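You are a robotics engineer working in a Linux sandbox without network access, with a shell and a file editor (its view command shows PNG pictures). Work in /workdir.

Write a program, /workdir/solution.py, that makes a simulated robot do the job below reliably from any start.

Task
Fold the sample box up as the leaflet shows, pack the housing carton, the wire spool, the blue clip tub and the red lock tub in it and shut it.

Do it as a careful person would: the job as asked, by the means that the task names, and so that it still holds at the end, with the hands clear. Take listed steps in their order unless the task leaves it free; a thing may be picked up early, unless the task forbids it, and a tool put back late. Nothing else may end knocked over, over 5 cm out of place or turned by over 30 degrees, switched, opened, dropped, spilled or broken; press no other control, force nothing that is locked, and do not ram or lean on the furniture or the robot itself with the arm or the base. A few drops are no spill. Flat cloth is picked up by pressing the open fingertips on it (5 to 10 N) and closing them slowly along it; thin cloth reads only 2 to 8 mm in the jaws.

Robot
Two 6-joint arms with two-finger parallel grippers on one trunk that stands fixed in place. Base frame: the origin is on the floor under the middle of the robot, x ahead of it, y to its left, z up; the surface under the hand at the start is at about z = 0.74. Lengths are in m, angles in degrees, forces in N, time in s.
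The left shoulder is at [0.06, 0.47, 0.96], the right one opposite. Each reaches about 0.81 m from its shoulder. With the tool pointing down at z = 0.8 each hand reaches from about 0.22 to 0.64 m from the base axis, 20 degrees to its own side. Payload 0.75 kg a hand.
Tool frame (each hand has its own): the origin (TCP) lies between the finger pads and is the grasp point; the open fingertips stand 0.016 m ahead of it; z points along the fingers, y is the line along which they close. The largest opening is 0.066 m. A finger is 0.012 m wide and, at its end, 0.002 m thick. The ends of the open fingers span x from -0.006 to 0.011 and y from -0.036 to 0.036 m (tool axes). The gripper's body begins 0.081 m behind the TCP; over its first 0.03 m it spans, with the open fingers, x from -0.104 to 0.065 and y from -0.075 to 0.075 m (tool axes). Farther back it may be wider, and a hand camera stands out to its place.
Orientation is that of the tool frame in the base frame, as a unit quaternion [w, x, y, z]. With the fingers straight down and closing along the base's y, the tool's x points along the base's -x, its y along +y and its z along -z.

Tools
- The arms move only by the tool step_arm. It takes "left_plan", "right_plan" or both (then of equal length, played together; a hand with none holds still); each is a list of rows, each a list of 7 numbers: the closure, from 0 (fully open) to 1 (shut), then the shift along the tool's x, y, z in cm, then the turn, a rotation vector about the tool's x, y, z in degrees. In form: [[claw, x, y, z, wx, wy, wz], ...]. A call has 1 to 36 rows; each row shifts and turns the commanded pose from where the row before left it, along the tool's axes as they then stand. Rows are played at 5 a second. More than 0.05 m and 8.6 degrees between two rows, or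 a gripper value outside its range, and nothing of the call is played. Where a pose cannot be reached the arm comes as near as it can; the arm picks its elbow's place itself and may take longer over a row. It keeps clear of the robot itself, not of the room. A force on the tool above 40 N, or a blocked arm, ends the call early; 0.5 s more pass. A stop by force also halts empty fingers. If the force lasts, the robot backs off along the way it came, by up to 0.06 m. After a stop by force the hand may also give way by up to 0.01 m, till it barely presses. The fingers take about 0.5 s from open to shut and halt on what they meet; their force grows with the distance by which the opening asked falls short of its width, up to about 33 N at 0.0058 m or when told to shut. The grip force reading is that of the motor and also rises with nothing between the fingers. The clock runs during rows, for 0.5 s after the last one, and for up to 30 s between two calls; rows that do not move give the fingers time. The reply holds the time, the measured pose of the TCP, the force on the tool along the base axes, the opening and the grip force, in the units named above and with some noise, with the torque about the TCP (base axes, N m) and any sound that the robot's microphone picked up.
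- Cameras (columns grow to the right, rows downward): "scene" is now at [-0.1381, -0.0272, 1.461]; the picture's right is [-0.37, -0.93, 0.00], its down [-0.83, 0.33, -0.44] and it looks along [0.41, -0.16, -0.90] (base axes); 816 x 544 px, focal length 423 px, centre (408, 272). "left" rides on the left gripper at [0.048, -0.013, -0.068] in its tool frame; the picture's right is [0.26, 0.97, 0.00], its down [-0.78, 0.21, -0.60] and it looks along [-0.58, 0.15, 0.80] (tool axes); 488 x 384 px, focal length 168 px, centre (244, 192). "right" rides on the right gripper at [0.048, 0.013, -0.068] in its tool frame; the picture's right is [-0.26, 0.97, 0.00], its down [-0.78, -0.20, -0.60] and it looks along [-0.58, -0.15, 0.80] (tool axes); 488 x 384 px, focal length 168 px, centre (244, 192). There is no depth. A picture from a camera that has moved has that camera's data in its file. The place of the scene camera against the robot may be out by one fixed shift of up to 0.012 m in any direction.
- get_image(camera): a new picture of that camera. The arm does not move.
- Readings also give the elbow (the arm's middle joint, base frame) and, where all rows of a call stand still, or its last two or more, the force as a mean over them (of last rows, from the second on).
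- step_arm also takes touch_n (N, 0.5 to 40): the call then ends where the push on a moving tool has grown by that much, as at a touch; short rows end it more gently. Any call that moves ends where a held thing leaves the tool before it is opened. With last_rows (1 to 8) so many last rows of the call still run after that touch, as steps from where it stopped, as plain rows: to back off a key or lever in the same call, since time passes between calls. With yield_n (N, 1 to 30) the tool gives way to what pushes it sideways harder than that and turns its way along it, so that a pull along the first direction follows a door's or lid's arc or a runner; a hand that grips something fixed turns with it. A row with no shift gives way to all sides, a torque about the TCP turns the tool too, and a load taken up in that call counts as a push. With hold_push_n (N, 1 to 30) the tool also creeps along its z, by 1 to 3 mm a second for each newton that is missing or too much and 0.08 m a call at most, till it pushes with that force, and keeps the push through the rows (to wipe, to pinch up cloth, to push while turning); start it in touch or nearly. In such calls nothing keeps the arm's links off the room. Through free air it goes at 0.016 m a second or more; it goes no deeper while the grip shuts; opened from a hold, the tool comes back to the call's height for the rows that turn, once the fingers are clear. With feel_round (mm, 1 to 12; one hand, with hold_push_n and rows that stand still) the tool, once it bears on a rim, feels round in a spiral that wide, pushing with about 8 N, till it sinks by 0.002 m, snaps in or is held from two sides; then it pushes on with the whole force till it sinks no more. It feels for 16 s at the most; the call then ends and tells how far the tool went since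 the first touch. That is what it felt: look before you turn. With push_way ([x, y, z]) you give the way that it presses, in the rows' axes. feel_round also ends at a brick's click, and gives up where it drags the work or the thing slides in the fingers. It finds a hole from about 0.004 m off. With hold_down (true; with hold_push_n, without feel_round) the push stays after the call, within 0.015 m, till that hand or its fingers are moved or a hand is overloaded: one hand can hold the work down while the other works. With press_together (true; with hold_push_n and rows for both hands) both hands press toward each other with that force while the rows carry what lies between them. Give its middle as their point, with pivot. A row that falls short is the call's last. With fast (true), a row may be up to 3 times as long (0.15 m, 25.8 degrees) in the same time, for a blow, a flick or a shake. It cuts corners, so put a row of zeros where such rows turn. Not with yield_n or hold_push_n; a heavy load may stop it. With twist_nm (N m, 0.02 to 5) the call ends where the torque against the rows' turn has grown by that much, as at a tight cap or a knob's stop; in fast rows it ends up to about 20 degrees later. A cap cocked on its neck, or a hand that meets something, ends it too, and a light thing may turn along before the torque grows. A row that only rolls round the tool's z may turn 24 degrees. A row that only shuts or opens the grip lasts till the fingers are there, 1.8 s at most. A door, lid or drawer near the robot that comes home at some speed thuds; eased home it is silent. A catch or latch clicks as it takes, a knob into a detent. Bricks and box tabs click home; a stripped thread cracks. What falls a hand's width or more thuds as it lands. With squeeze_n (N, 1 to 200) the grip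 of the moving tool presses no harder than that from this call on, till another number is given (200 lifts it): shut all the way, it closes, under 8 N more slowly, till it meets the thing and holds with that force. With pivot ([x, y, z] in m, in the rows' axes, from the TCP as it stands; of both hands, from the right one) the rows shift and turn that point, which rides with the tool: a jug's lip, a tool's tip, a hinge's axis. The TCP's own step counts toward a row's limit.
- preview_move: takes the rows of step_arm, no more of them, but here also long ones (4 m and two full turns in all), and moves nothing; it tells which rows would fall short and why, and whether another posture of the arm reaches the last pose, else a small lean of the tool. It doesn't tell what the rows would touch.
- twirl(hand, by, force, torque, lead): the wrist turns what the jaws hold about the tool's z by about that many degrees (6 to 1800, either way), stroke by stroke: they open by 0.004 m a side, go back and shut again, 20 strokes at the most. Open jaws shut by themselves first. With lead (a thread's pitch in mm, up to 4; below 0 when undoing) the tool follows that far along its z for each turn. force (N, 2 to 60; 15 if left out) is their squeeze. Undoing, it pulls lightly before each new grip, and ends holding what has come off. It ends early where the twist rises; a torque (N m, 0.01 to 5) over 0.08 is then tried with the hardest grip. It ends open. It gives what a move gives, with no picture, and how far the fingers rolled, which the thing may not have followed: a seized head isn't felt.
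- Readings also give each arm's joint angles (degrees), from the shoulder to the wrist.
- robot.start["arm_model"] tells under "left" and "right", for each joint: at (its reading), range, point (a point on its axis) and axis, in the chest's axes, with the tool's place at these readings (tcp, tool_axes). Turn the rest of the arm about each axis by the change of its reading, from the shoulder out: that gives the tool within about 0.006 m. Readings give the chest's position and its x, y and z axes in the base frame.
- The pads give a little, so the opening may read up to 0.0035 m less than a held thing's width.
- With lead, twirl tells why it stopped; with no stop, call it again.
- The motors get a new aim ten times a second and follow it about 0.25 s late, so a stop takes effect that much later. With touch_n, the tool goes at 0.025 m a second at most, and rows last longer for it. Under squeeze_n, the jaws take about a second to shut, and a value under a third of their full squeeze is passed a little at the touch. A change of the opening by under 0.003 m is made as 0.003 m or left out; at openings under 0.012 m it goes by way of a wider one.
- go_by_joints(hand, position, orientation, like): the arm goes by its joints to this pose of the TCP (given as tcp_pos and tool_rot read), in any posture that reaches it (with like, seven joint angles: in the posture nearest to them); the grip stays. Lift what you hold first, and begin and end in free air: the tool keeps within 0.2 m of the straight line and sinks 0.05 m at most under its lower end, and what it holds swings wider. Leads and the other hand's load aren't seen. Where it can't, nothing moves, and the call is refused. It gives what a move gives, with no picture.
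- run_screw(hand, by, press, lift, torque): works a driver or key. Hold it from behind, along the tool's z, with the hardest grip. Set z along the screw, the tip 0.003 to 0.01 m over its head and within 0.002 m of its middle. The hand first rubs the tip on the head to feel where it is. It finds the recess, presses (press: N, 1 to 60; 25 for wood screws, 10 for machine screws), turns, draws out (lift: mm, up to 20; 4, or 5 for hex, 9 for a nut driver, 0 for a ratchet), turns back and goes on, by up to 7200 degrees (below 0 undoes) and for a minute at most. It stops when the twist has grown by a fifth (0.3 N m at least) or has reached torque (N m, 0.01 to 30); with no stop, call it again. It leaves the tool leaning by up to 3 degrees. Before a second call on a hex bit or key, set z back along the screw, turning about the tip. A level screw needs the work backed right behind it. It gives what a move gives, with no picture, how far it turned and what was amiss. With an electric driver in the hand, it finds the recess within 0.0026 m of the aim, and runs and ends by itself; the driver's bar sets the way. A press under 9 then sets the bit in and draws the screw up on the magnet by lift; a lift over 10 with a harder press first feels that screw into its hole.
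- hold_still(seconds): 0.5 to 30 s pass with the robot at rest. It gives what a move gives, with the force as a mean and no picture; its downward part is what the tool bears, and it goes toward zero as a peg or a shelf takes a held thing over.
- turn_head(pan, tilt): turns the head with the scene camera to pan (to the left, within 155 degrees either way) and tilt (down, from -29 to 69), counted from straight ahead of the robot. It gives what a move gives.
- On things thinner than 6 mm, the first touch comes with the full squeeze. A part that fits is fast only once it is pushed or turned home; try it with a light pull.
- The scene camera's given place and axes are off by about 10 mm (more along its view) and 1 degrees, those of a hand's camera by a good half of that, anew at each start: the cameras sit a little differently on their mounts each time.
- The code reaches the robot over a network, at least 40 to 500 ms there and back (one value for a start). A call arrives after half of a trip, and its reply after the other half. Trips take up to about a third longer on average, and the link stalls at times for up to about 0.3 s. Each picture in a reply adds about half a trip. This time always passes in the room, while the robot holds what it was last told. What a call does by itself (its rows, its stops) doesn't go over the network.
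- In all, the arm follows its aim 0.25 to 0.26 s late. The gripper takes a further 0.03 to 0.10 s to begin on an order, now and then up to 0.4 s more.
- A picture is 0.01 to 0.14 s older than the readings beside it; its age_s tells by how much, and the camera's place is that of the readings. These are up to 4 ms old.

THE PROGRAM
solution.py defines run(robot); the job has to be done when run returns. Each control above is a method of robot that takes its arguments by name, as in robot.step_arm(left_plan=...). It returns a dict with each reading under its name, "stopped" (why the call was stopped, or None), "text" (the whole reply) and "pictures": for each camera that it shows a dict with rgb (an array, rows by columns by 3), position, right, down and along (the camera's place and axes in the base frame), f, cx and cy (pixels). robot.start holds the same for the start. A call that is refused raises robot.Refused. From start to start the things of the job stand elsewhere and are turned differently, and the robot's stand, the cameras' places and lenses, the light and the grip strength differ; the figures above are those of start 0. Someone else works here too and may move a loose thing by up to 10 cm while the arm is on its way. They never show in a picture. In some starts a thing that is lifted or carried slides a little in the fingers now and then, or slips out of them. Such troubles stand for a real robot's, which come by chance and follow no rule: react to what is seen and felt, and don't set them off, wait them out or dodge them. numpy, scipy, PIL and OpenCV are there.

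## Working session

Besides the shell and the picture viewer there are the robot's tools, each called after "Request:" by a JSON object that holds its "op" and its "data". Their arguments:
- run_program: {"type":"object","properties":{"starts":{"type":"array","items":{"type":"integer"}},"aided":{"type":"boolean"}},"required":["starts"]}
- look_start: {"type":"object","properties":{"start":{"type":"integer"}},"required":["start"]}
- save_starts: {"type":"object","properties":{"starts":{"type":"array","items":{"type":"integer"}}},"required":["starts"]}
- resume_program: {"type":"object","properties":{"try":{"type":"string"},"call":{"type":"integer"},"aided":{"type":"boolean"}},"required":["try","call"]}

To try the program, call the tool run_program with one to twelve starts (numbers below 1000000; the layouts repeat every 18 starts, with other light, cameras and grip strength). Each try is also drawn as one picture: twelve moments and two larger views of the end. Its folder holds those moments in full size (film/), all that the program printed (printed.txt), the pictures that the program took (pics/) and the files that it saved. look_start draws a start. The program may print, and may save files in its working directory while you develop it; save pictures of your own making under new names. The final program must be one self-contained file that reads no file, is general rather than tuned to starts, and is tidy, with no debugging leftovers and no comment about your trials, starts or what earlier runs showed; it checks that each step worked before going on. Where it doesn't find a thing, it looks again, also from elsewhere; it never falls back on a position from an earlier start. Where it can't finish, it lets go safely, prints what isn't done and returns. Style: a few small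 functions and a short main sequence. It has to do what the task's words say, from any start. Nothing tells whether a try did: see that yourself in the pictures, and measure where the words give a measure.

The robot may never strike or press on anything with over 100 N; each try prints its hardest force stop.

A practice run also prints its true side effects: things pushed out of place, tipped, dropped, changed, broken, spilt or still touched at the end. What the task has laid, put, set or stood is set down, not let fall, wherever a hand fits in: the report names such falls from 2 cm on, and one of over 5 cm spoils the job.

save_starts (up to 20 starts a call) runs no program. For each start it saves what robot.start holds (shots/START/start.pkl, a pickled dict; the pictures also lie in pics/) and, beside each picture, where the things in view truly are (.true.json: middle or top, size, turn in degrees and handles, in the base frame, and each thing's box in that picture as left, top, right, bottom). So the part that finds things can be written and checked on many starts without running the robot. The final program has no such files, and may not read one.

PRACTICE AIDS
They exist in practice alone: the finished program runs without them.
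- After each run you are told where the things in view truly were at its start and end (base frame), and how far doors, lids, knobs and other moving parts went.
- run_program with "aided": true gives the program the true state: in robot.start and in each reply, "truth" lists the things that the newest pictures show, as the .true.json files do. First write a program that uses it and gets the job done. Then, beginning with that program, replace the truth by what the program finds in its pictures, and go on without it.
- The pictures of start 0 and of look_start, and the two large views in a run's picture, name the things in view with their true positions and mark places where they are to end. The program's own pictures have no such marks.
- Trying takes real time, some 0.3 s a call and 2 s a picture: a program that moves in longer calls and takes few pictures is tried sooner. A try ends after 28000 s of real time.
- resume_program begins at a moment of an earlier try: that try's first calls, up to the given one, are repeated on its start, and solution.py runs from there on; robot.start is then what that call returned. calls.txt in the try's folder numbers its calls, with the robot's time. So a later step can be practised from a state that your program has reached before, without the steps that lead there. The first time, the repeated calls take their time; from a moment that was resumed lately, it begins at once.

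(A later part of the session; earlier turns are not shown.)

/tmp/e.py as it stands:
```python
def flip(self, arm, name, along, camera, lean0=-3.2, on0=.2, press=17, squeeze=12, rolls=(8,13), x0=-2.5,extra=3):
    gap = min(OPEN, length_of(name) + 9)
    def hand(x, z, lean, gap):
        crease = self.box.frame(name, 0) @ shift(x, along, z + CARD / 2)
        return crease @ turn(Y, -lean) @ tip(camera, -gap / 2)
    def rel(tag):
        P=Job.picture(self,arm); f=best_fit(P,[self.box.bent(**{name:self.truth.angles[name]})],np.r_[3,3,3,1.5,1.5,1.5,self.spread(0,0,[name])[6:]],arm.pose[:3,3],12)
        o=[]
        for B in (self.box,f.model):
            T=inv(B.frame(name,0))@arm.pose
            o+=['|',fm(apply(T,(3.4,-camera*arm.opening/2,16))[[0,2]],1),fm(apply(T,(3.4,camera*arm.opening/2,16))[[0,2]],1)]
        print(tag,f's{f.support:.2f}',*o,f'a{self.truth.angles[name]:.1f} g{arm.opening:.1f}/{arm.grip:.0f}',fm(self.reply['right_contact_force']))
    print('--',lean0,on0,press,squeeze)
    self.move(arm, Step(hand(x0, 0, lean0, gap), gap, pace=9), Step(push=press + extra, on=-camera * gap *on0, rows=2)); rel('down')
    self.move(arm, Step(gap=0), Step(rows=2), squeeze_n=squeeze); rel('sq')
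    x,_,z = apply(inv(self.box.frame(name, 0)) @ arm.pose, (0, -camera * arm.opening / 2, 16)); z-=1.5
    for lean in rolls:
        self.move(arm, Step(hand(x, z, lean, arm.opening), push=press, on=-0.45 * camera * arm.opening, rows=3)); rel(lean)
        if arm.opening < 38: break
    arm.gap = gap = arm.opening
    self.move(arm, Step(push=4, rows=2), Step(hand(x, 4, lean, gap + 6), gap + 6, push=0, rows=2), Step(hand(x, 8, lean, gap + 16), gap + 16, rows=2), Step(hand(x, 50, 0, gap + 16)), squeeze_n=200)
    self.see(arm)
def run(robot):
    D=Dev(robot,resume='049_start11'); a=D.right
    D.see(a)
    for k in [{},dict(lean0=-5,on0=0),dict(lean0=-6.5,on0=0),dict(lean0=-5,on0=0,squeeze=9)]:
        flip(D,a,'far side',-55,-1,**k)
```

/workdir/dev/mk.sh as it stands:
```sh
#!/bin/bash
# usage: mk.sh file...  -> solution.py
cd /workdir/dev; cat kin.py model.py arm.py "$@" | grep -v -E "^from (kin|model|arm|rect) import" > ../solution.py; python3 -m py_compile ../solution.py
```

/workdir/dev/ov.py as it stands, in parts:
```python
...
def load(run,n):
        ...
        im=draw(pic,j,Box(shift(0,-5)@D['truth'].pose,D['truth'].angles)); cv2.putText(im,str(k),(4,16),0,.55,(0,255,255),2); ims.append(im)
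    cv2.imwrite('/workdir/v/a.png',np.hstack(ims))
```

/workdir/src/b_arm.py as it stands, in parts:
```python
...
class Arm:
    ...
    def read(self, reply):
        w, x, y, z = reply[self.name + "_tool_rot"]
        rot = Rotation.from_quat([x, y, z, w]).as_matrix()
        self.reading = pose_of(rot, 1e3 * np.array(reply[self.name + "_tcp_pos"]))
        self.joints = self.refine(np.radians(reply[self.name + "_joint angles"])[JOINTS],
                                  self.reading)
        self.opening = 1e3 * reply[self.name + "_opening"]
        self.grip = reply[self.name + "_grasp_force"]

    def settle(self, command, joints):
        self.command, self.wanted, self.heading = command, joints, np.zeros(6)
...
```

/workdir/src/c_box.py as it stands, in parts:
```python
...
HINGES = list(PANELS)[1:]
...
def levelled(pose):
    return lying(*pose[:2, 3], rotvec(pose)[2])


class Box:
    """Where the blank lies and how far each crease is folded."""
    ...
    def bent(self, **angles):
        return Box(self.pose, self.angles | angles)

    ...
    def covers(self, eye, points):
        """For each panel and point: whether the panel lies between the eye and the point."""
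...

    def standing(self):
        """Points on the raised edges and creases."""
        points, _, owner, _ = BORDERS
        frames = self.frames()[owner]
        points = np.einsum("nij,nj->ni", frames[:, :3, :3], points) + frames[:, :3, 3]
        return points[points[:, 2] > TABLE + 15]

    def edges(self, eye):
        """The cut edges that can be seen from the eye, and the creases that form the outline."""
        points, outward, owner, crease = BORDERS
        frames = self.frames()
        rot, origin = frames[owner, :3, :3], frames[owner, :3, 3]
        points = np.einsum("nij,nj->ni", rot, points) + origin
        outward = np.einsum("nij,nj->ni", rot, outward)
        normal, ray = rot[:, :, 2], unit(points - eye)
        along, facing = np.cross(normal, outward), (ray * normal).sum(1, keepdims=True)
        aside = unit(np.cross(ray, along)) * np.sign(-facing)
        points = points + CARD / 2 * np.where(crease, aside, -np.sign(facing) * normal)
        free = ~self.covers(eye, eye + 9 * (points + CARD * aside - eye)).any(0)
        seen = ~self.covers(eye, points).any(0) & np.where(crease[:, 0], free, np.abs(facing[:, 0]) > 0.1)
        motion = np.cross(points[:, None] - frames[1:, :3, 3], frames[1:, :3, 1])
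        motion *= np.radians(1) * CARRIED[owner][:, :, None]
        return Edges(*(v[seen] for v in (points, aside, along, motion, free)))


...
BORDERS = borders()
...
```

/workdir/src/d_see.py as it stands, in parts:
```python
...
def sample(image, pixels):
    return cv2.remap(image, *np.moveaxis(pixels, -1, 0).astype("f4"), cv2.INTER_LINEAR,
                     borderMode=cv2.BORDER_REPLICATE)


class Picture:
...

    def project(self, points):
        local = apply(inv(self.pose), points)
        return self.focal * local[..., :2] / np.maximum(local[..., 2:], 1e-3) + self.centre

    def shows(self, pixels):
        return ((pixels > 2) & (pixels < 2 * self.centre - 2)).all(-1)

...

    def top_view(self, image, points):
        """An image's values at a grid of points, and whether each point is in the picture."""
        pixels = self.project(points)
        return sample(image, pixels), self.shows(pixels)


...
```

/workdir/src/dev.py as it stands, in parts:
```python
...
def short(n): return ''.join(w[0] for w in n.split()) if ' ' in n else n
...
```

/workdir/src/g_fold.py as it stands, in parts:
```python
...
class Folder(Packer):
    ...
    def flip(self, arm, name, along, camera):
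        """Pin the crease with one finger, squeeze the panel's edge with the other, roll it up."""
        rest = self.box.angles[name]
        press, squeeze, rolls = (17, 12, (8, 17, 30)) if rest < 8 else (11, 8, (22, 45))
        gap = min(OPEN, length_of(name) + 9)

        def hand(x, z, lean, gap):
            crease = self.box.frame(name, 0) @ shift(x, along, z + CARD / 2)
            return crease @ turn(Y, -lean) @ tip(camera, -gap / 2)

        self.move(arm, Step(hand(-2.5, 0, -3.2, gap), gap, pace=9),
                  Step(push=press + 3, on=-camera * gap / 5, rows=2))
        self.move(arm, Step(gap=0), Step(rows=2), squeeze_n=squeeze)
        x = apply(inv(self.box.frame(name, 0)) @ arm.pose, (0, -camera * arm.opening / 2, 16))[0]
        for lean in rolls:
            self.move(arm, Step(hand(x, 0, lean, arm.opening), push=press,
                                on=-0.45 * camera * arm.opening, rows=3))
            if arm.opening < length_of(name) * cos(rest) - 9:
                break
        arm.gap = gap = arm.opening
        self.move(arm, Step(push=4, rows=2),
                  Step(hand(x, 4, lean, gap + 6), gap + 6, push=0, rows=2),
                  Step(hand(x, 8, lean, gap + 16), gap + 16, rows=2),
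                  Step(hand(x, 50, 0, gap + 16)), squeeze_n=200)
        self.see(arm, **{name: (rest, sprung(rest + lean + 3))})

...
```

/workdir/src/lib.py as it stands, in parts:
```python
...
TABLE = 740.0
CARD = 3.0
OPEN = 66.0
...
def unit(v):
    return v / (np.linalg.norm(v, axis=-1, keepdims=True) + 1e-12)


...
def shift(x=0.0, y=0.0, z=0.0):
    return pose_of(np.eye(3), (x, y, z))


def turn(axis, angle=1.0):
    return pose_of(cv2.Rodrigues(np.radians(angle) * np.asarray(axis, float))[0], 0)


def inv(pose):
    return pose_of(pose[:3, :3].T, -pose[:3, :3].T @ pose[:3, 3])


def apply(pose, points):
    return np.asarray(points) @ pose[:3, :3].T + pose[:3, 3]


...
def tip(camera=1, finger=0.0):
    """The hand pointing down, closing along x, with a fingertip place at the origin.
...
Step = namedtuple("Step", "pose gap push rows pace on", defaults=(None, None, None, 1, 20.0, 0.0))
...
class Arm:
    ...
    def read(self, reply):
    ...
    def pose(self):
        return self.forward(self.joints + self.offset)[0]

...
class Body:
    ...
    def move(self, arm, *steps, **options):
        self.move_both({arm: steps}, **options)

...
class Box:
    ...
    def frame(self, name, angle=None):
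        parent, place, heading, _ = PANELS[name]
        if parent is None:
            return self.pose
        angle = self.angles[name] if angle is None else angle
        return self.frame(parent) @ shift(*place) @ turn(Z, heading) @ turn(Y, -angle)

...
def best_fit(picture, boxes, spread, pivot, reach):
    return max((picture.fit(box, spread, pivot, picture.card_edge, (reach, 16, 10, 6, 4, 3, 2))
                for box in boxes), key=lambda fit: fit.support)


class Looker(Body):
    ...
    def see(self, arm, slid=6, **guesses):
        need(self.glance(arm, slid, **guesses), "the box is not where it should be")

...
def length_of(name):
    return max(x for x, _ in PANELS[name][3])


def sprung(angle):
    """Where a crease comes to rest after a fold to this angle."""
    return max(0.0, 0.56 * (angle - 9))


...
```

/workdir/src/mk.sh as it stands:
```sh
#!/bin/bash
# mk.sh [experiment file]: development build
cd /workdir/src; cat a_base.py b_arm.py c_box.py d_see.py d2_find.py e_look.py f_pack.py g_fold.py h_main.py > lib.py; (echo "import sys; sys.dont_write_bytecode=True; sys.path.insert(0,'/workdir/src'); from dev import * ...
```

Request:
{"op": "resume_program", "data": {"try": "049_start11", "call": 61, "aided": true}}

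```text
start 11: the program ran to its end; ended at 195 s after 37 calls; force stops 0; side effects: none; picture: runs/050_start11/film.png
truly, at the start (base frame, m): sample box middle [0.38, -0.273, 0.741], turned 149.0 degrees; housing carton middle [0.543, 0.16, 0.751], turned 7.0 degrees; sample box inside top [0.379, -0.275, 0.743], turned 149.0 degrees; wire spool middle [0.308, 0.141, 0.751], turned -15.0 degrees; blue clip tub middle [0.362, 0.002, 0.751], turned 57.0 degrees; red lock tub middle [0.276, -0.046, 0.751], turned -47.0 degrees; sample box right front ear middle [0.34, -0.125, 0.741], turned to -0.0 degrees (shut 90.0, open 0.0); sample box right side middle [0.285, -0.217, 0.741], turned to 0.0 degrees (shut 90.0, open 0.0); sample box front wall middle [0.434, -0.183, 0.741], turned to -0.0 degrees (shut 90.0, open 0.0); sample box inner wall middle [0.461, -0.137, 0.741], turned to 0.0 degrees (shut 90.0, open 0.0); sample box wall top middle [0.448, -0.16, 0.741], turned to -0.0 degrees (shut 90.0, open 0.0); black lead plug middle [0.417, 0.256, 0.746], turned -90.0 degrees; sample box back wall middle [0.327, -0.364, 0.741], turned to -0.0 degrees (shut 90.0, open 0.0); sample box right back ear middle [0.232, -0.308, 0.741], turned to 0.0 degrees (shut 90.0, open 0.0); sample box left side middle [0.475, -0.329, 0.741], turned to 0.0 degrees (shut 90.0, open 0.0); black test lead middle [0.298, 0.279, 0.743]
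truly, at the end (base frame, m): sample box middle [0.414, -0.297, 0.741], turned 148.0 degrees; housing carton middle [0.543, 0.16, 0.751], turned 7.0 degrees; sample box inside top [0.413, -0.298, 0.743], turned 148.0 degrees; wire spool middle [0.461, 0.159, 0.751], turned -1.0 degrees; blue clip tub middle [0.576, 0.089, 0.751], turned 78.0 degrees; red lock tub middle [0.499, 0.088, 0.751], turned -21.0 degrees; sample box left side middle [0.508, -0.355, 0.742], turned to 0.0 degrees (shut 90.0, open 0.0); sample box left back ear middle [0.453, -0.444, 0.742], turned to 0.5 degrees (shut 90.0, open 0.0); sample box back wall middle [0.359, -0.386, 0.741], turned to -0.0 degrees (shut 90.0, open 0.0); sample box left front ear middle [0.564, -0.263, 0.742], turned to 0.3 degrees (shut 90.0, open 0.0); sample box left lid wing middle [0.39, -0.527, 0.742], turned to 0.0 degrees (shut 90.0, open 0.0); sample box front wall middle [0.47, -0.207, 0.742], turned to 0.1 degrees (shut 90.0, open 0.0); sample box lid middle [0.306, -0.471, 0.741], turned to 0.0 degrees (shut 90.0, open 0.0); sample box wall top middle [0.484, -0.184, 0.742], turned to 0.0 degrees (shut 90.0, open 0.0); sample box right side middle [0.321, -0.239, 0.742], turned to 0.2 degrees (shut 90.0, open 0.0); sample box right back ear middle [0.266, -0.328, 0.742], turned to 0.1 degrees (shut 90.0, open 0.0)
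truly, parts that move: sample box right front ear turns from 90 (shut) to 0 (open) degrees: -0 at the start, -0 to -0 on the way, -0 at the end; sample box right side turns from 90 (shut) to 0 (open) degrees: 0 at the start, 0 to 0.2 on the way, 0.2 at the end; sample box front wall turns from 90 (shut) to 0 (open) degrees: -0 at the start, -0 to 0.2 on the way, 0.1 at the end; sample box inner wall turns from 90 (shut) to 0 (open) degrees: 0 at the start, 0 to 0 on the way, 0 at the end; sample box wall top turns from 90 (shut) to 0 (open) degrees: -0 at the start, -0 to -0 on the way, 0 at the end; sample box back wall turns from 90 (shut) to 0 (open) degrees: -0 at the start, -0 to 0.2 on the way, -0 at the end; sample box right back ear turns from 90 (shut) to 0 (open) degrees: 0 at the start, 0 to 0.1 on the way, 0.1 at the end; sample box left side turns from 90 (shut) to 0 (open) degrees: 0 at the start, 0 to 12.1 on the way, 0 at the end
-- -3.2 0.2 17 12
down s0.91 | -1.7,-0.0 54.6,-2.7 | -3.0,1.3 53.4,-1.1 a0.2 g56.4/3 1,2,26
sq s0.90 | -0.2,-0.5 49.1,-3.1 | -2.8,1.2 46.5,-1.2 a0.3 g49.4/12 -6,2,28
8 s0.90 | -0.4,0.5 48.0,7.4 | -1.6,1.4 46.8,8.4 a11.4 g48.9/11 14,3,10
13 s0.11 | 15.7,0.8 15.7,0.8 | 15.7,1.1 15.7,1.1 a0.1 g0.0/16 8,5,3
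-- -5 0 17 12
down s0.91 | -2.9,1.0 52.3,-3.6 | -3.4,2.9 51.8,-1.3 a0.1 g55.4/0 -6,2,22
sq s0.91 | 10.3,-0.6 48.9,-3.4 | 7.8,1.2 46.5,-1.4 a0.0 g38.7/12 4,0,21
8 s0.79 | 16.6,-0.3 29.9,1.4 | 7.9,0.5 21.4,2.1 a0.0 g13.5/0 5,3,6
-- -6.5 0 17 12
down s0.90 | -1.8,2.4 53.3,-3.4 | -2.3,4.2 52.8,-1.2 a0.0 g55.4/0 -5,2,23
sq s0.89 | 17.8,-0.7 47.9,-3.4 | 16.4,1.1 46.4,-1.7 a-0.0 g30.2/11 4,-0,20
8 s0.61 | 25.3,0.5 25.3,0.5 | 21.0,-0.5 21.0,-0.5 a-0.0 g0.0/0 1,1,4
-- -5 0 17 9
down s0.91 | -2.4,0.5 52.5,-3.9 | -2.4,2.5 52.5,-1.3 a-0.0 g55.1/0 -10,1,23
sq s0.89 | 9.3,-0.8 50.3,-3.8 | 5.7,1.5 46.7,-1.1 a0.0 g41.1/8 -7,-0,20
8 s0.89 | 7.0,0.1 47.4,5.7 | 3.7,1.2 44.2,6.6 a0.0 g40.8/9 12,1,10
13 s0.12 | 20.3,0.0 20.3,0.0 | 19.9,0.2 19.9,0.2 a0.0 g0.0/0 7,3,5
```

```bash
cd /workdir; python3 - <<'E'
s=open('/tmp/e.py').read()
s=s[:s.index("    for k in [")]+"""    for k in [dict(rolls=(3,6,8,10,12,15)),dict(press=24,extra=-3,rolls=(3,6,8,10,12,15,22,30))]:
        flip(D,a,'far side',-55,-1,**k)
"""
open('/tmp/e.py','w').write(s)
E
bash src/mk.sh /tmp/e.py
```

```text
(no output)
```

Request:
{"op": "resume_program", "data": {"try": "049_start11", "call": 61, "aided": true}}

```text
start 11: the program ran to its end; ended at 176 s after 33 calls; force stops 0; side effects: none; picture: runs/051_start11/film.png
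truly, at the start (base frame, m): sample box middle [0.38, -0.273, 0.741], turned 149.0 degrees; housing carton middle [0.543, 0.16, 0.751], turned 7.0 degrees; sample box inside top [0.379, -0.275, 0.743], turned 149.0 degrees; wire spool middle [0.308, 0.141, 0.751], turned -15.0 degrees; blue clip tub middle [0.362, 0.002, 0.751], turned 57.0 degrees; red lock tub middle [0.276, -0.046, 0.751], turned -47.0 degrees; sample box right front ear middle [0.34, -0.125, 0.741], turned to -0.0 degrees (shut 90.0, open 0.0); sample box right side middle [0.285, -0.217, 0.741], turned to 0.0 degrees (shut 90.0, open 0.0); sample box front wall middle [0.434, -0.183, 0.741], turned to -0.0 degrees (shut 90.0, open 0.0); sample box inner wall middle [0.461, -0.137, 0.741], turned to 0.0 degrees (shut 90.0, open 0.0); sample box wall top middle [0.448, -0.16, 0.741], turned to -0.0 degrees (shut 90.0, open 0.0); black lead plug middle [0.417, 0.256, 0.746], turned -90.0 degrees; sample box back wall middle [0.327, -0.364, 0.741], turned to -0.0 degrees (shut 90.0, open 0.0); sample box right back ear middle [0.232, -0.308, 0.741], turned to 0.0 degrees (shut 90.0, open 0.0); sample box left side middle [0.475, -0.329, 0.741], turned to 0.0 degrees (shut 90.0, open 0.0); black test lead middle [0.298, 0.279, 0.743]
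truly, at the end (base frame, m): sample box middle [0.379, -0.276, 0.741], turned 149.0 degrees; housing carton middle [0.543, 0.16, 0.751], turned 7.0 degrees; sample box inside top [0.378, -0.277, 0.743], turned 149.0 degrees; wire spool middle [0.461, 0.159, 0.751], turned -1.0 degrees; blue clip tub middle [0.576, 0.089, 0.751], turned 78.0 degrees; red lock tub middle [0.499, 0.088, 0.751], turned -21.0 degrees; sample box left side middle [0.473, -0.333, 0.743], turned to 2.8 degrees (shut 90.0, open 0.0); sample box left back ear middle [0.419, -0.422, 0.743], turned to 0.2 degrees (shut 90.0, open 0.0); sample box back wall middle [0.325, -0.366, 0.742], turned to 0.0 degrees (shut 90.0, open 0.0); sample box left front ear middle [0.529, -0.241, 0.743], turned to -0.0 degrees (shut 90.0, open 0.0); sample box left lid wing middle [0.357, -0.506, 0.742], turned to 0.0 degrees (shut 90.0, open 0.0); sample box front wall middle [0.434, -0.186, 0.742], turned to 0.4 degrees (shut 90.0, open 0.0); sample box lid middle [0.273, -0.452, 0.742], turned to -0.0 degrees (shut 90.0, open 0.0); sample box wall top middle [0.448, -0.163, 0.742], turned to -0.0 degrees (shut 90.0, open 0.0); sample box right side middle [0.285, -0.219, 0.741], turned to -0.0 degrees (shut 90.0, open 0.0); sample box right back ear middle [0.231, -0.309, 0.742], turned to 0.1 degrees (shut 90.0, open 0.0)
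truly, parts that move: sample box right front ear turns from 90 (shut) to 0 (open) degrees: -0 at the start, -0 to -0 on the way, -0 at the end; sample box right side turns from 90 (shut) to 0 (open) degrees: 0 at the start, 0 to 0 on the way, -0 at the end; sample box front wall turns from 90 (shut) to 0 (open) degrees: -0 at the start, -0 to 0.4 on the way, 0.4 at the end; sample box inner wall turns from 90 (shut) to 0 (open) degrees: 0 at the start, 0 to 0 on the way, 0 at the end; sample box wall top turns from 90 (shut) to 0 (open) degrees: -0 at the start, -0 to -0 on the way, -0 at the end; sample box back wall turns from 90 (shut) to 0 (open) degrees: -0 at the start, -0 to 0.2 on the way, 0 at the end; sample box right back ear turns from 90 (shut) to 0 (open) degrees: 0 at the start, 0 to 0.1 on the way, 0.1 at the end; sample box left side turns from 90 (shut) to 0 (open) degrees: 0 at the start, 0 to 16.4 on the way, 2.8 at the end
-- -3.2 0.2 17 12
down s0.91 | -1.8,0.1 53.6,-2.7 | -3.1,1.5 52.2,-1.0 a0.1 g55.4/1 -4,2,25
sq s0.90 | -0.1,-0.4 49.6,-3.0 | -3.1,1.2 46.5,-1.1 a0.3 g49.7/12 -1,3,28
3 s0.91 | -0.2,0.4 49.1,3.1 | -3.1,1.4 46.2,4.4 a7.1 g49.4/11 12,3,11
6 s0.90 | -0.2,0.7 48.6,6.0 | -2.9,1.4 45.9,6.8 a10.1 g49.1/11 14,4,9
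8 s0.91 | -0.3,0.7 48.1,7.6 | -2.8,1.4 45.6,8.4 a12.2 g48.9/11 13,2,10
10 s0.84 | 9.5,1.8 27.4,4.8 | 4.2,1.5 22.1,4.4 a0.1 g18.2/0 1,0,3
-- -3.2 0.2 24 12
down s0.91 | -2.8,-0.5 53.0,-3.5 | -4.3,1.1 51.5,-1.5 a0.1 g55.9/0 -3,2,26
sq s0.91 | -1.6,-0.7 49.0,-3.4 | -4.1,1.1 46.5,-1.3 a0.2 g50.7/12 -5,2,27
3 s0.92 | -1.5,0.1 48.5,3.3 | -4.0,1.3 46.1,4.8 a7.7 g50.2/12 12,3,14
6 s0.90 | -1.8,0.3 48.1,5.8 | -4.0,1.3 45.9,7.1 a10.6 g50.2/11 15,3,13
8 s0.90 | -1.7,0.4 47.7,7.3 | -3.9,1.4 45.5,8.6 a12.4 g49.9/11 14,3,12
10 s0.90 | -2.4,0.3 46.8,9.0 | -3.8,1.4 45.3,10.3 a14.4 g49.9/11 16,3,13
12 s0.89 | -2.8,0.4 46.1,10.5 | -3.9,1.4 44.9,11.7 a16.4 g49.9/10 15,2,12
15 s0.88 | -2.9,-0.2 31.9,8.4 | -2.4,1.1 32.4,9.8 a2.8 g35.9/0 7,3,11
```

```bash
cd /workdir; python3 - <<'E'
s=open('/tmp/e.py').read()
s=s.replace("gap = min(OPEN, length_of(name) + 9)","gap = min(OPEN, length_of(name) + 6.5-x0)")
s=s[:s.index("    for k in [")]+"""    for k in [dict(press=23,extra=1,squeeze=17,x0=-10,lean0=-2.6,rolls=(3,8,12,16,22,30))]:
        flip(D,a,'far side',-55,-1,**k)
    print(D.truth.angles['far side'])
"""
open('/tmp/e.py','w').write(s)
E
bash src/mk.sh /tmp/e.py
```

```text
(no output)
```

Request:
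{"op": "resume_program", "data": {"try": "049_start11", "call": 61, "aided": true}}

```text
start 11: the program ran to its end; ended at 147 s after 11 calls; force stops 0; side effects: none; picture: runs/052_start11/film.png
truly, at the start (base frame, m): sample box middle [0.38, -0.273, 0.741], turned 149.0 degrees; housing carton middle [0.543, 0.16, 0.751], turned 7.0 degrees; sample box inside top [0.379, -0.275, 0.743], turned 149.0 degrees; wire spool middle [0.308, 0.141, 0.751], turned -15.0 degrees; blue clip tub middle [0.362, 0.002, 0.751], turned 57.0 degrees; red lock tub middle [0.276, -0.046, 0.751], turned -47.0 degrees; sample box right front ear middle [0.34, -0.125, 0.741], turned to -0.0 degrees (shut 90.0, open 0.0); sample box right side middle [0.285, -0.217, 0.741], turned to 0.0 degrees (shut 90.0, open 0.0); sample box front wall middle [0.434, -0.183, 0.741], turned to -0.0 degrees (shut 90.0, open 0.0); sample box inner wall middle [0.461, -0.137, 0.741], turned to 0.0 degrees (shut 90.0, open 0.0); sample box wall top middle [0.448, -0.16, 0.741], turned to -0.0 degrees (shut 90.0, open 0.0); black lead plug middle [0.417, 0.256, 0.746], turned -90.0 degrees; sample box back wall middle [0.327, -0.364, 0.741], turned to -0.0 degrees (shut 90.0, open 0.0); sample box right back ear middle [0.232, -0.308, 0.741], turned to 0.0 degrees (shut 90.0, open 0.0); sample box left side middle [0.475, -0.329, 0.741], turned to 0.0 degrees (shut 90.0, open 0.0); black test lead middle [0.298, 0.279, 0.743]
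truly, at the end (base frame, m): sample box middle [0.385, -0.278, 0.741], turned 150.0 degrees; housing carton middle [0.543, 0.16, 0.751], turned 7.0 degrees; sample box inside top [0.384, -0.28, 0.743], turned 150.0 degrees; wire spool middle [0.461, 0.159, 0.751], turned -1.0 degrees; blue clip tub middle [0.576, 0.089, 0.751], turned 78.0 degrees; red lock tub middle [0.499, 0.088, 0.751], turned -21.0 degrees; sample box left side middle [0.48, -0.334, 0.742], turned to 0.1 degrees (shut 90.0, open 0.0); sample box left back ear middle [0.427, -0.424, 0.742], turned to 0.4 degrees (shut 90.0, open 0.0); sample box back wall middle [0.332, -0.369, 0.742], turned to 0.0 degrees (shut 90.0, open 0.0); sample box left lid wing middle [0.367, -0.509, 0.742], turned to 0.0 degrees (shut 90.0, open 0.0); sample box left front ear middle [0.534, -0.241, 0.742], turned to 0.4 degrees (shut 90.0, open 0.0); sample box lid middle [0.282, -0.456, 0.742], turned to -0.0 degrees (shut 90.0, open 0.0); sample box front wall middle [0.438, -0.187, 0.742], turned to 0.4 degrees (shut 90.0, open 0.0); sample box right side middle [0.29, -0.223, 0.742], turned to 0.0 degrees (shut 90.0, open 0.0); sample box right back ear middle [0.237, -0.313, 0.742], turned to 0.3 degrees (shut 90.0, open 0.0); sample box wall top middle [0.452, -0.164, 0.742], turned to -0.0 degrees (shut 90.0, open 0.0)
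truly, parts that move: sample box right front ear turns from 90 (shut) to 0 (open) degrees: -0 at the start, -0 to -0 on the way, -0 at the end; sample box right side turns from 90 (shut) to 0 (open) degrees: 0 at the start, 0 to 0 on the way, 0 at the end; sample box front wall turns from 90 (shut) to 0 (open) degrees: -0 at the start, -0 to 0.5 on the way, 0.4 at the end; sample box inner wall turns from 90 (shut) to 0 (open) degrees: 0 at the start, 0 to 0 on the way, 0 at the end; sample box wall top turns from 90 (shut) to 0 (open) degrees: -0 at the start, -0 to -0 on the way, -0 at the end; sample box back wall turns from 90 (shut) to 0 (open) degrees: -0 at the start, -0 to 0.3 on the way, 0 at the end; sample box right back ear turns from 90 (shut) to 0 (open) degrees: 0 at the start, 0 to 0.3 on the way, 0.3 at the end; sample box left side turns from 90 (shut) to 0 (open) degrees: 0 at the start, 0 to 6.9 on the way, 0.1 at the end
-- -2.6 0.2 23 17
down s0.91 | -11.3,0.1 54.5,-2.8 | -12.1,1.2 53.6,-1.5 a0.1 g65.8/0 -5,2,29
sq s0.92 | -8.9,-0.1 49.5,-2.7 | -12.0,1.0 46.4,-1.3 a0.3 g58.5/16 -3,3,30
3 s0.92 | -3.3,0.3 46.3,3.6 | -3.4,1.2 46.2,4.8 a6.1 g49.7/10 11,2,16
8 s0.77 | 12.0,0.7 12.0,0.7 | 4.2,-0.1 4.2,-0.1 a0.1 g0.0/10 12,4,7
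0.1
```

```bash
cd /workdir; python3 - <<'E'
s=open('/tmp/e.py').read()
s=s.replace("rows=3)); rel(lean)","rows=3),squeeze_n=squeeze if lean<4 else sq2); rel(lean)").replace("extra=3)","extra=3,sq2=12)")
s=s[:s.index("    for k in [")]+"""    for k in [dict(press=30,extra=-9,squeeze=12,sq2=16,x0=-4,rolls=(3,8,12,16,22,30))]:
        flip(D,a,'far side',-55,-1,**k)
    print(D.truth.angles['far side'])
"""
open('/tmp/e.py','w').write(s)
E
bash src/mk.sh /tmp/e.py
```

```text
(no output)
```

Request:
{"op": "resume_program", "data": {"try": "049_start11", "call": 61, "aided": true}}

```text
start 11: the program ran to its end; ended at 153 s after 17 calls; force stops 0; side effects: none; picture: runs/053_start11/film.png
truly, at the start (base frame, m): sample box middle [0.38, -0.273, 0.741], turned 149.0 degrees; housing carton middle [0.543, 0.16, 0.751], turned 7.0 degrees; sample box inside top [0.379, -0.275, 0.743], turned 149.0 degrees; wire spool middle [0.308, 0.141, 0.751], turned -15.0 degrees; blue clip tub middle [0.362, 0.002, 0.751], turned 57.0 degrees; red lock tub middle [0.276, -0.046, 0.751], turned -47.0 degrees; sample box right front ear middle [0.34, -0.125, 0.741], turned to -0.0 degrees (shut 90.0, open 0.0); sample box right side middle [0.285, -0.217, 0.741], turned to 0.0 degrees (shut 90.0, open 0.0); sample box front wall middle [0.434, -0.183, 0.741], turned to -0.0 degrees (shut 90.0, open 0.0); sample box inner wall middle [0.461, -0.137, 0.741], turned to 0.0 degrees (shut 90.0, open 0.0); sample box wall top middle [0.448, -0.16, 0.741], turned to -0.0 degrees (shut 90.0, open 0.0); black lead plug middle [0.417, 0.256, 0.746], turned -90.0 degrees; sample box back wall middle [0.327, -0.364, 0.741], turned to -0.0 degrees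 (shut 90.0, open 0.0); sample box right back ear middle [0.232, -0.308, 0.741], turned to 0.0 degrees (shut 90.0, open 0.0); sample box left side middle [0.475, -0.329, 0.741], turned to 0.0 degrees (shut 90.0, open 0.0); black test lead middle [0.298, 0.279, 0.743]
truly, at the end (base frame, m): sample box middle [0.386, -0.281, 0.741], turned 147.0 degrees; housing carton middle [0.543, 0.16, 0.751], turned 7.0 degrees; sample box inside top [0.385, -0.282, 0.743], turned 147.0 degrees; wire spool middle [0.461, 0.159, 0.751], turned -1.0 degrees; blue clip tub middle [0.576, 0.089, 0.751], turned 78.0 degrees; red lock tub middle [0.499, 0.088, 0.751], turned -21.0 degrees; sample box left side middle [0.479, -0.34, 0.743], turned to 3.7 degrees (shut 90.0, open 0.0); sample box left back ear middle [0.422, -0.428, 0.743], turned to 0.2 degrees (shut 90.0, open 0.0); sample box back wall middle [0.329, -0.37, 0.741], turned to 0.0 degrees (shut 90.0, open 0.0); sample box left front ear middle [0.536, -0.25, 0.743], turned to -0.0 degrees (shut 90.0, open 0.0); sample box left lid wing middle [0.358, -0.51, 0.742], turned to 0.0 degrees (shut 90.0, open 0.0); sample box front wall middle [0.443, -0.192, 0.742], turned to 0.1 degrees (shut 90.0, open 0.0); sample box lid middle [0.275, -0.454, 0.741], turned to -0.0 degrees (shut 90.0, open 0.0); sample box wall top middle [0.457, -0.17, 0.742], turned to -0.0 degrees (shut 90.0, open 0.0); sample box right side middle [0.293, -0.222, 0.742], turned to 0.1 degrees (shut 90.0, open 0.0); sample box right back ear middle [0.237, -0.31, 0.742], turned to 0.1 degrees (shut 90.0, open 0.0)
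truly, parts that move: sample box right front ear turns from 90 (shut) to 0 (open) degrees: -0 at the start, -0 to -0 on the way, -0 at the end; sample box right side turns from 90 (shut) to 0 (open) degrees: 0 at the start, 0 to 0.1 on the way, 0.1 at the end; sample box front wall turns from 90 (shut) to 0 (open) degrees: -0 at the start, -0 to 0.2 on the way, 0.1 at the end; sample box inner wall turns from 90 (shut) to 0 (open) degrees: 0 at the start, 0 to 0 on the way, 0 at the end; sample box wall top turns from 90 (shut) to 0 (open) degrees: -0 at the start, -0 to -0 on the way, -0 at the end; sample box back wall turns from 90 (shut) to 0 (open) degrees: -0 at the start, -0 to 0.2 on the way, 0 at the end; sample box right back ear turns from 90 (shut) to 0 (open) degrees: 0 at the start, 0 to 0.1 on the way, 0.1 at the end; sample box left side turns from 90 (shut) to 0 (open) degrees: 0 at the start, 0 to 18.6 on the way, 3.7 at the end
-- -3.2 0.2 30 12
down s0.91 | -3.9,0.1 54.0,-2.8 | -4.9,1.4 53.1,-1.3 a0.1 g58.0/0 -9,1,25
sq s0.90 | -1.3,-0.1 49.8,-2.8 | -4.7,1.3 46.4,-1.1 a0.2 g51.2/12 -6,2,28
3 s0.91 | -1.5,0.0 49.4,3.3 | -4.7,1.2 46.2,4.7 a7.6 g51.0/11 13,4,19
8 s0.90 | -2.3,0.5 47.9,7.6 | -3.0,1.3 47.2,8.6 a11.5 g50.7/16 16,4,15
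12 s0.90 | -1.3,0.7 45.4,10.2 | -1.6,1.5 45.1,11.1 a15.0 g47.6/14 16,2,18
16 s0.90 | -3.0,1.0 42.7,13.3 | -1.5,1.5 44.2,14.0 a18.6 g47.3/14 16,1,17
22 s0.49 | 6.8,1.3 6.8,1.3 | 3.1,0.5 3.1,0.5 a3.7 g0.0/16 3,3,8
3.7
```

```bash
cd /workdir; cat > /tmp/e.py <<'E'
def flip(self, arm, name, along, camera, press, squeeze, rolls, x0=-3,down=21):
    gap = min(OPEN, length_of(name) + 6.5-x0); o=[]
    def hand(x, z, lean, gap):
        crease = self.box.frame(name, 0) @ shift(x, along, z + CARD / 2)
        return crease @ turn(Y, -lean) @ tip(camera, -gap / 2)
    def rel(tag): o.append(f'[{tag} a{self.truth.angles[name]:.1f} g{arm.opening:.0f}/{arm.grip:.0f} F{self.reply["right_contact_force"][2]:.0f}]')
    self.move(arm, Step(hand(x0, 0, -3.2, gap), gap, pace=9), Step(push=down, on=-camera * gap /5, rows=2))
    self.move(arm, Step(gap=0), Step(rows=2), squeeze_n=squeeze); rel('sq')
    x,_,z = apply(inv(self.box.frame(name, 0)) @ arm.pose, (0, -camera * arm.opening / 2, 16)); z-=1.5; g=arm.opening
    for lean in rolls:
        self.move(arm, Step(hand(x, z, lean, arm.opening), push=press, on=-0.45 * camera * arm.opening, rows=3)); rel(lean)
        if arm.opening < g-9: break
    arm.gap = gap = arm.opening
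    self.move(arm, Step(push=4, rows=2), Step(hand(x, 4, lean, gap + 6), gap + 6, push=0, rows=2), Step(hand(x, 8, lean, gap + 16), gap + 16, rows=2), Step(hand(x, 50, 0, gap + 16)), squeeze_n=200)
    rest=self.box.angles[name]; self.see(arm, **{name: (rest, sprung(rest + lean + 3))}); rel(f'{self.box.angles[name]:.1f}'); print(*o)
def run(robot):
    D=Dev(robot,resume='049_start11'); a=D.right
    D.see(a)
    for k in range(5):
        r=D.box.angles['far side']
        if r<26: flip(D,a,'far side',-55,-1,*((27,12,(8,13,19,30)) if r<8 else (18,9,(15,30,45))))
E
bash src/mk.sh /tmp/e.py
```

```text
(no output)
```

Request:
{"op": "resume_program", "data": {"try": "049_start11", "call": 61, "aided": true}}

```text
start 11: the program ran to its end; ended at 185 s after 23 calls; force stops 0; side effects: none; picture: runs/054_start11/film.png
truly, at the start (base frame, m): sample box middle [0.38, -0.273, 0.741], turned 149.0 degrees; housing carton middle [0.543, 0.16, 0.751], turned 7.0 degrees; sample box inside top [0.379, -0.275, 0.743], turned 149.0 degrees; wire spool middle [0.308, 0.141, 0.751], turned -15.0 degrees; blue clip tub middle [0.362, 0.002, 0.751], turned 57.0 degrees; red lock tub middle [0.276, -0.046, 0.751], turned -47.0 degrees; sample box right front ear middle [0.34, -0.125, 0.741], turned to -0.0 degrees (shut 90.0, open 0.0); sample box right side middle [0.285, -0.217, 0.741], turned to 0.0 degrees (shut 90.0, open 0.0); sample box front wall middle [0.434, -0.183, 0.741], turned to -0.0 degrees (shut 90.0, open 0.0); sample box inner wall middle [0.461, -0.137, 0.741], turned to 0.0 degrees (shut 90.0, open 0.0); sample box wall top middle [0.448, -0.16, 0.741], turned to -0.0 degrees (shut 90.0, open 0.0); black lead plug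 middle [0.417, 0.256, 0.746], turned -90.0 degrees; sample box back wall middle [0.327, -0.364, 0.741], turned to -0.0 degrees (shut 90.0, open 0.0); sample box right back ear middle [0.232, -0.308, 0.741], turned to 0.0 degrees (shut 90.0, open 0.0); sample box left side middle [0.475, -0.329, 0.741], turned to 0.0 degrees (shut 90.0, open 0.0); black test lead middle [0.298, 0.279, 0.743]
truly, at the end (base frame, m): sample box middle [0.373, -0.272, 0.742], turned 147.0 degrees; housing carton middle [0.543, 0.16, 0.751], turned 7.0 degrees; sample box inside top [0.372, -0.273, 0.743], turned 147.0 degrees; wire spool middle [0.461, 0.159, 0.751], turned -1.0 degrees; blue clip tub middle [0.576, 0.089, 0.751], turned 78.0 degrees; red lock tub middle [0.499, 0.088, 0.751], turned -21.0 degrees; sample box left side middle [0.463, -0.331, 0.753], turned to 28.0 degrees (shut 90.0, open 0.0); sample box left back ear middle [0.405, -0.418, 0.753], turned to 0.2 degrees (shut 90.0, open 0.0); sample box back wall middle [0.315, -0.36, 0.742], turned to -0.0 degrees (shut 90.0, open 0.0); sample box left front ear middle [0.522, -0.242, 0.753], turned to 0.0 degrees (shut 90.0, open 0.0); sample box left lid wing middle [0.342, -0.501, 0.742], turned to 0.1 degrees (shut 90.0, open 0.0); sample box lid middle [0.26, -0.443, 0.742], turned to 0.0 degrees (shut 90.0, open 0.0); sample box front wall middle [0.431, -0.184, 0.742], turned to 0.1 degrees (shut 90.0, open 0.0); sample box wall top middle [0.446, -0.162, 0.742], turned to 0.1 degrees (shut 90.0, open 0.0); sample box right side middle [0.281, -0.211, 0.742], turned to 0.2 degrees (shut 90.0, open 0.0); sample box right back ear middle [0.224, -0.299, 0.742], turned to 0.1 degrees (shut 90.0, open 0.0)
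truly, parts that move: sample box right front ear turns from 90 (shut) to 0 (open) degrees: -0 at the start, -0 to -0 on the way, -0 at the end; sample box right side turns from 90 (shut) to 0 (open) degrees: 0 at the start, 0 to 0.2 on the way, 0.2 at the end; sample box front wall turns from 90 (shut) to 0 (open) degrees: -0 at the start, -0 to 0.3 on the way, 0.1 at the end; sample box inner wall turns from 90 (shut) to 0 (open) degrees: 0 at the start, 0 to 0 on the way, 0 at the end; sample box wall top turns from 90 (shut) to 0 (open) degrees: -0 at the start, -0 to 0.1 on the way, 0.1 at the end; sample box back wall turns from 90 (shut) to 0 (open) degrees: -0 at the start, -0 to 0.3 on the way, -0 at the end; sample box right back ear turns from 90 (shut) to 0 (open) degrees: 0 at the start, 0 to 0.1 on the way, 0.1 at the end; sample box left side turns from 90 (shut) to 0 (open) degrees: 0 at the start, 0 to 60.5 on the way, 28 at the end
[sq a0.1 g50/12 F27] [8 a12.4 g50/11 F16] [13 a17.1 g49/10 F14] [19 a4.9 g17/0 F14] [2.3 a4.9 g33/0 F2]
[sq a5.1 g50/12 F26] [8 a17.4 g50/11 F14] [13 a22.3 g49/10 F14] [19 a26.4 g44/11 F15] [30 a36.6 g44/12 F31] [11.5 a13.5 g60/0 F2]
[sq a13.5 g48/8 F27] [15 a32.6 g44/7 F10] [30 a46.2 g42/8 F25] [45 a60.5 g42/8 F28] [28.1 a28.0 g58/0 F2]
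```

```bash
cd /workdir; python3 - <<'E'
p='src/g_fold.py'; s=open(p).read()
s=s.replace("press, squeeze, rolls = (17, 12, (8, 17, 30)) if rest < 8 else (11, 8, (22, 45))","press, squeeze, rolls = (21, 12, (3, 10, 18, 30)) if rest < 8 else (16, 9, (12, 28, 45))")
s=s.replace("Step(push=press + 3, on=-camera * gap / 5, rows=2))","Step(push=press, on=-camera * gap / 5, rows=2))")
s=s.replace("""        x = apply(inv(self.box.frame(name, 0)) @ arm.pose, (0, -camera * arm.opening / 2, 16))[0]
        for lean in rolls:
            self.move(arm, Step(hand(x, 0, lean, arm.opening), push=press,
                                on=-0.45 * camera * arm.opening, rows=3))
""","""        x, _, z = apply(inv(self.box.frame(name, 0)) @ arm.pose, (0, -camera * arm.opening / 2, 16))
        for lean in rolls:
            self.move(arm, Step(hand(x, z - CARD / 2, lean, arm.opening), push=min(press, 29 - lean / 4),
                                on=-0.45 * camera * arm.opening, rows=3))
            press = max(10, min(press, 29 - lean / 4) + 25 - arm.force)
""")
open(p,'w').write(s)
p='src/b_arm.py'; s=open(p).read()
s=s.replace("""        self.grip = reply[self.name + "_grasp_force"]
""","""        self.grip = reply[self.name + "_grasp_force"]
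        self.force = np.linalg.norm(reply[self.name + "_contact_force"])
""")
open(p,'w').write(s)
E
bash src/mk.sh; cat > dev/raw.py <<'E'
# raw.py RUN:call ... : hand pictures with the true box drawn thinly
from ov import *
ims=[]
for a in sys.argv[1:]:
    run,n=a.split(':')
    for k,pic,D,j in load(run,[int(x) for x in n.split(',')]):
        im=cv2.resize((255*(j['rgb'][...,::-1]/255.)**.75).astype('u1'),None,fx=1.5,fy=1.5,interpolation=cv2.INTER_CUBIC); cv2.putText(im,f'{run}:{k}',(4,16),0,.55,(0,255,255),2); ims.append(im)
ims+=[0*ims[0]]*(len(ims)%2 if len(ims)>1 else 0)
cv2.imwrite('/workdir/v/a.png',np.vstack([np.hstack(ims[i:i+2]) for i in range(0,len(ims),2)]))
E
cd dev; python3 raw.py 049_start17:171,180 049_start4:155,146 && echo ok
```

```text
ok
```

View /workdir/v/a.png

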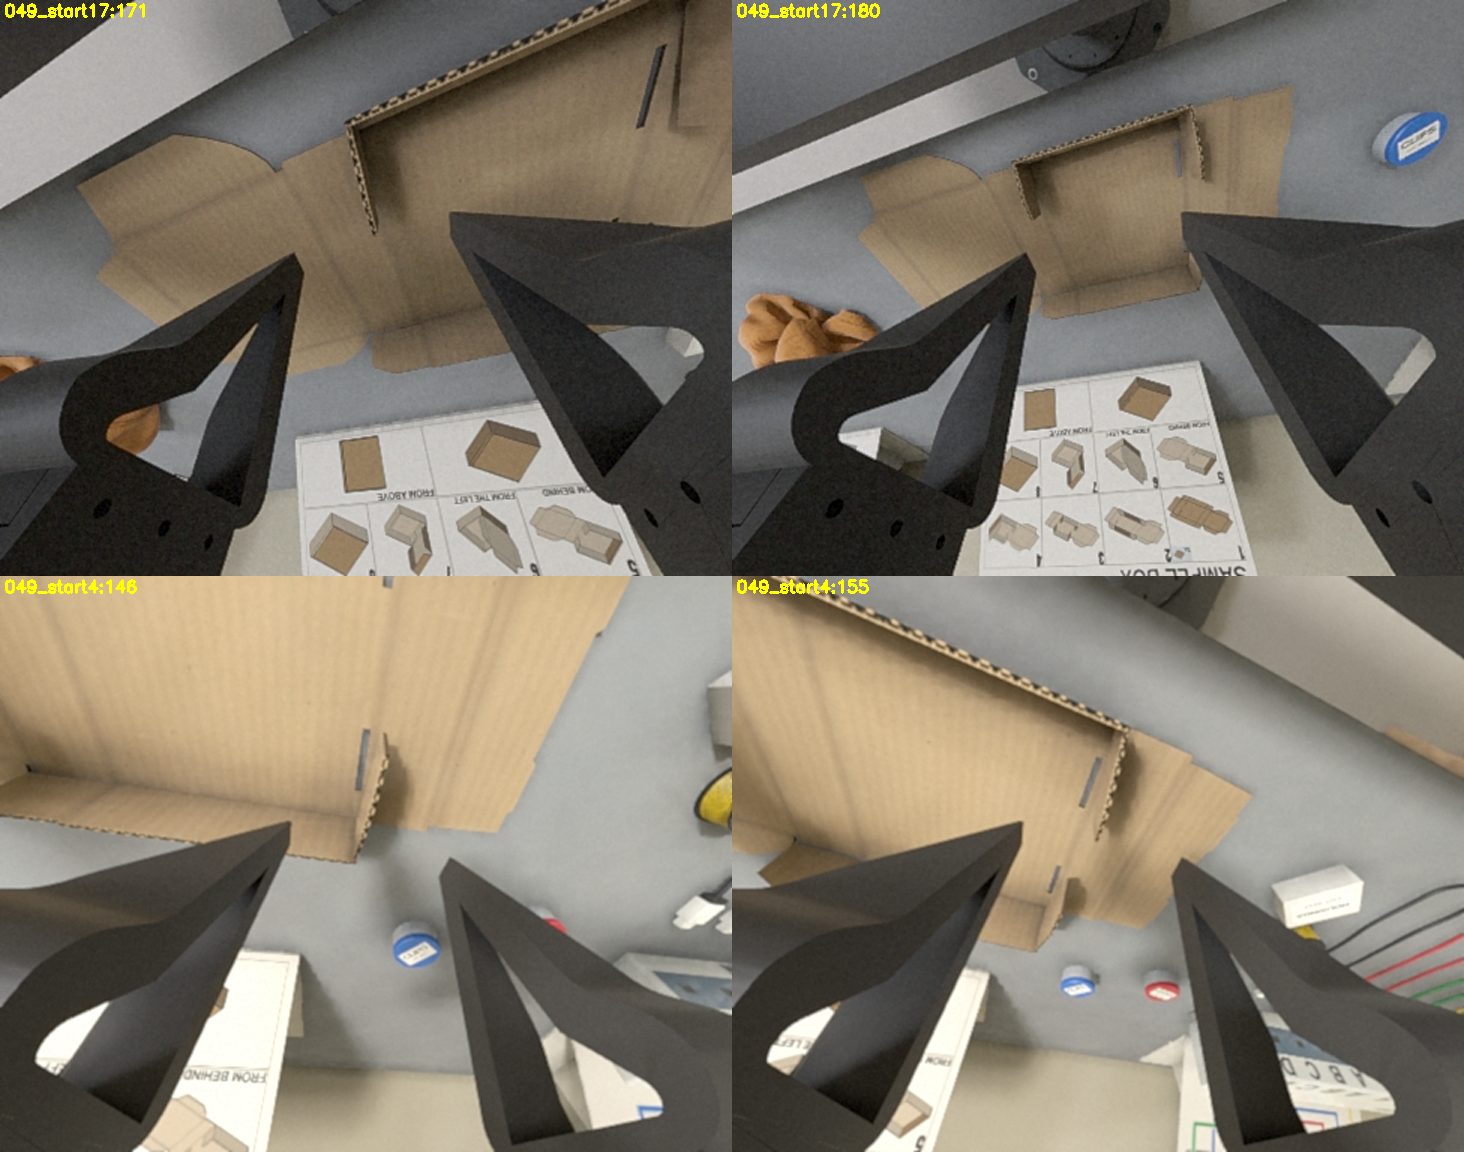

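```bash
cd /workdir; python3 - <<'E'
p='src/c_box.py'; s=open(p).read()
s=s.replace('''    def standing(self):
        """Points on the raised edges and creases."""
        points, _, owner, _ = BORDERS
        frames = self.frames()[owner]
        points = np.einsum("nij,nj->ni", frames[:, :3, :3], points) + frames[:, :3, 3]
        return points[points[:, 2] > TABLE + 15]
''','''    def rims(self):
        """Points on the cut edges and creases."""
        points, _, owner, _ = BORDERS
        frames = self.frames()[owner]
        return np.einsum("nij,nj->ni", frames[:, :3, :3], points) + frames[:, :3, 3]

    def standing(self):
        points = self.rims()
        return points[points[:, 2] > TABLE + 15]
''')
s=s.replace('''        points, outward, owner, crease = BORDERS
        frames = self.frames()
        rot, origin = frames[owner, :3, :3], frames[owner, :3, 3]
        points = np.einsum("nij,nj->ni", rot, points) + origin
''','''        _, outward, owner, crease = BORDERS
        frames, points = self.frames(), self.rims()
        rot = frames[owner, :3, :3]
''')
open(p,'w').write(s)
p='src/d_see.py'; s=open(p).read()
s=s.replace('''
    def project(self, points):''','''        self.rough = cv2.morphologyEx(np.log(self.rgb + 15), cv2.MORPH_GRADIENT, np.ones((3, 3))).max(2)

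    def project(self, points):''')
s=s.replace('''    def top_view(self''','''    def evidence(self, box):
        """How well a box's cut edges fall on places where the picture is not plain."""
        points = box.rims()[~BORDERS[3][:, 0]]
        pixels = self.project(points)[:, None]
        seen = (self.shows(pixels) & (sample(self.robot, pixels) < 0.1))[:, 0]
        seen &= ~box.covers(self.pose[:3, 3], points + 3 * unit(self.pose[:3, 3] - points)).any(0)
        return seen @ (np.minimum(sample(self.rough, pixels)[:, 0] / 0.3, 1) - 0.55)

    def top_view(self''')
open(p,'w').write(s)
E
bash src/mk.sh; cat > dev/t_e.py <<'E'
from ov import *
t0=time.time()
for a in sys.argv[1:]:
    run,n,h=(a.split(':')+[''])[:3]
    for k,pic,D,j in load(run,[int(x) for x in n.split(',')] if n else None):
        T=D['truth']; B=Box(levelled(D['box'].pose),T.angles)
        f=best_fit(pic,[B],np.r_[6,6,1.2,.4,.4,2,[.5]*14],D['tool'][:3,3],24); o=[]
        for name in HINGES:
            if h and short(name) not in h.split(','): continue
            A=np.arange(0,101,4); e=np.array([pic.evidence(f.model.bent(**{name:x})) for x in A]); t=T.angles[name]
            far=np.abs(A-t)>15
            o.append(f'{short(name)}={A[e.argmax()]}/{t:.0f}({e[~far].max()-e[far].max():.0f})')
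        print(run,k,f's{f.support:.2f}',*o)
print(time.time()-t0)
E
cd dev; python3 t_e.py 049_start17:145,154,161,171,180,199:ffe,nfe,nbe,fbe,ns,fs,front,back 049_start4:146,155:ffe,nfe,nbe,fbe,ns,fs,front,back; ls ../runs/04[0-3]*/d | head -40 | tr '\n' ' '
```

```text
049_start17 145 s0.82 fs=80/78(17) ns=0/80(0) ffe=92/84(16) fbe=4/-0(2) nfe=0/-1(0) nbe=0/-1(0) front=0/0(19) back=0/-0(2)
049_start17 154 s0.80 fs=76/78(13) ns=80/80(10) ffe=96/84(15) fbe=0/-0(0) nfe=84/83(7) nbe=0/-1(0) front=0/0(20) back=92/-0(-2)
049_start17 161 s0.78 fs=0/77(0) ns=80/80(0) ffe=68/84(0) fbe=0/-0(0) nfe=84/83(5) nbe=0/-1(0) front=0/0(18) back=0/-0(0)
049_start17 171 s0.89 fs=76/77(5) ns=84/80(17) ffe=0/84(0) fbe=0/-0(7) nfe=88/83(3) nbe=84/83(8) front=100/-1(-4) back=0/0(20)
049_start17 180 s0.89 fs=76/77(9) ns=84/80(11) ffe=72/84(0) fbe=0/-0(6) nfe=84/83(6) nbe=84/83(4) front=0/-0(2) back=0/0(28)
049_start17 199 s0.88 fs=76/77(6) ns=84/80(12) ffe=92/84(1) fbe=4/-0(4) nfe=84/83(5) nbe=88/86(8) front=0/-0(3) back=0/-0(24)
049_start4 146 s0.87 fs=80/80(24) ns=0/80(0) ffe=84/84(11) fbe=4/-1(5) nfe=0/-1(0) nbe=0/-1(0) front=0/0(8) back=0/-0(0)
049_start4 155 s0.74 fs=80/80(22) ns=84/81(26) ffe=84/84(15) fbe=0/-1(5) nfe=84/82(8) nbe=12/-1(0) front=0/0(21) back=0/-1(4)
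4.470939874649048
../runs/040_start17/d: 219_left.pkl 235_left.pkl  ../runs/041_start17/d: 187_right.pkl 191_right.pkl 194_right.pkl 200_right.pkl 203_right.pkl 209_right.pkl 212_right.pkl 218_right.pkl  ../runs/042_start17/d: 221_left.pkl 230_left.pkl  ../runs/043_start17/d: 221_left.pkl 230_left.pkl 232_left.pkl 234_left.pkl 239_left.pkl 241_left.pkl 
```

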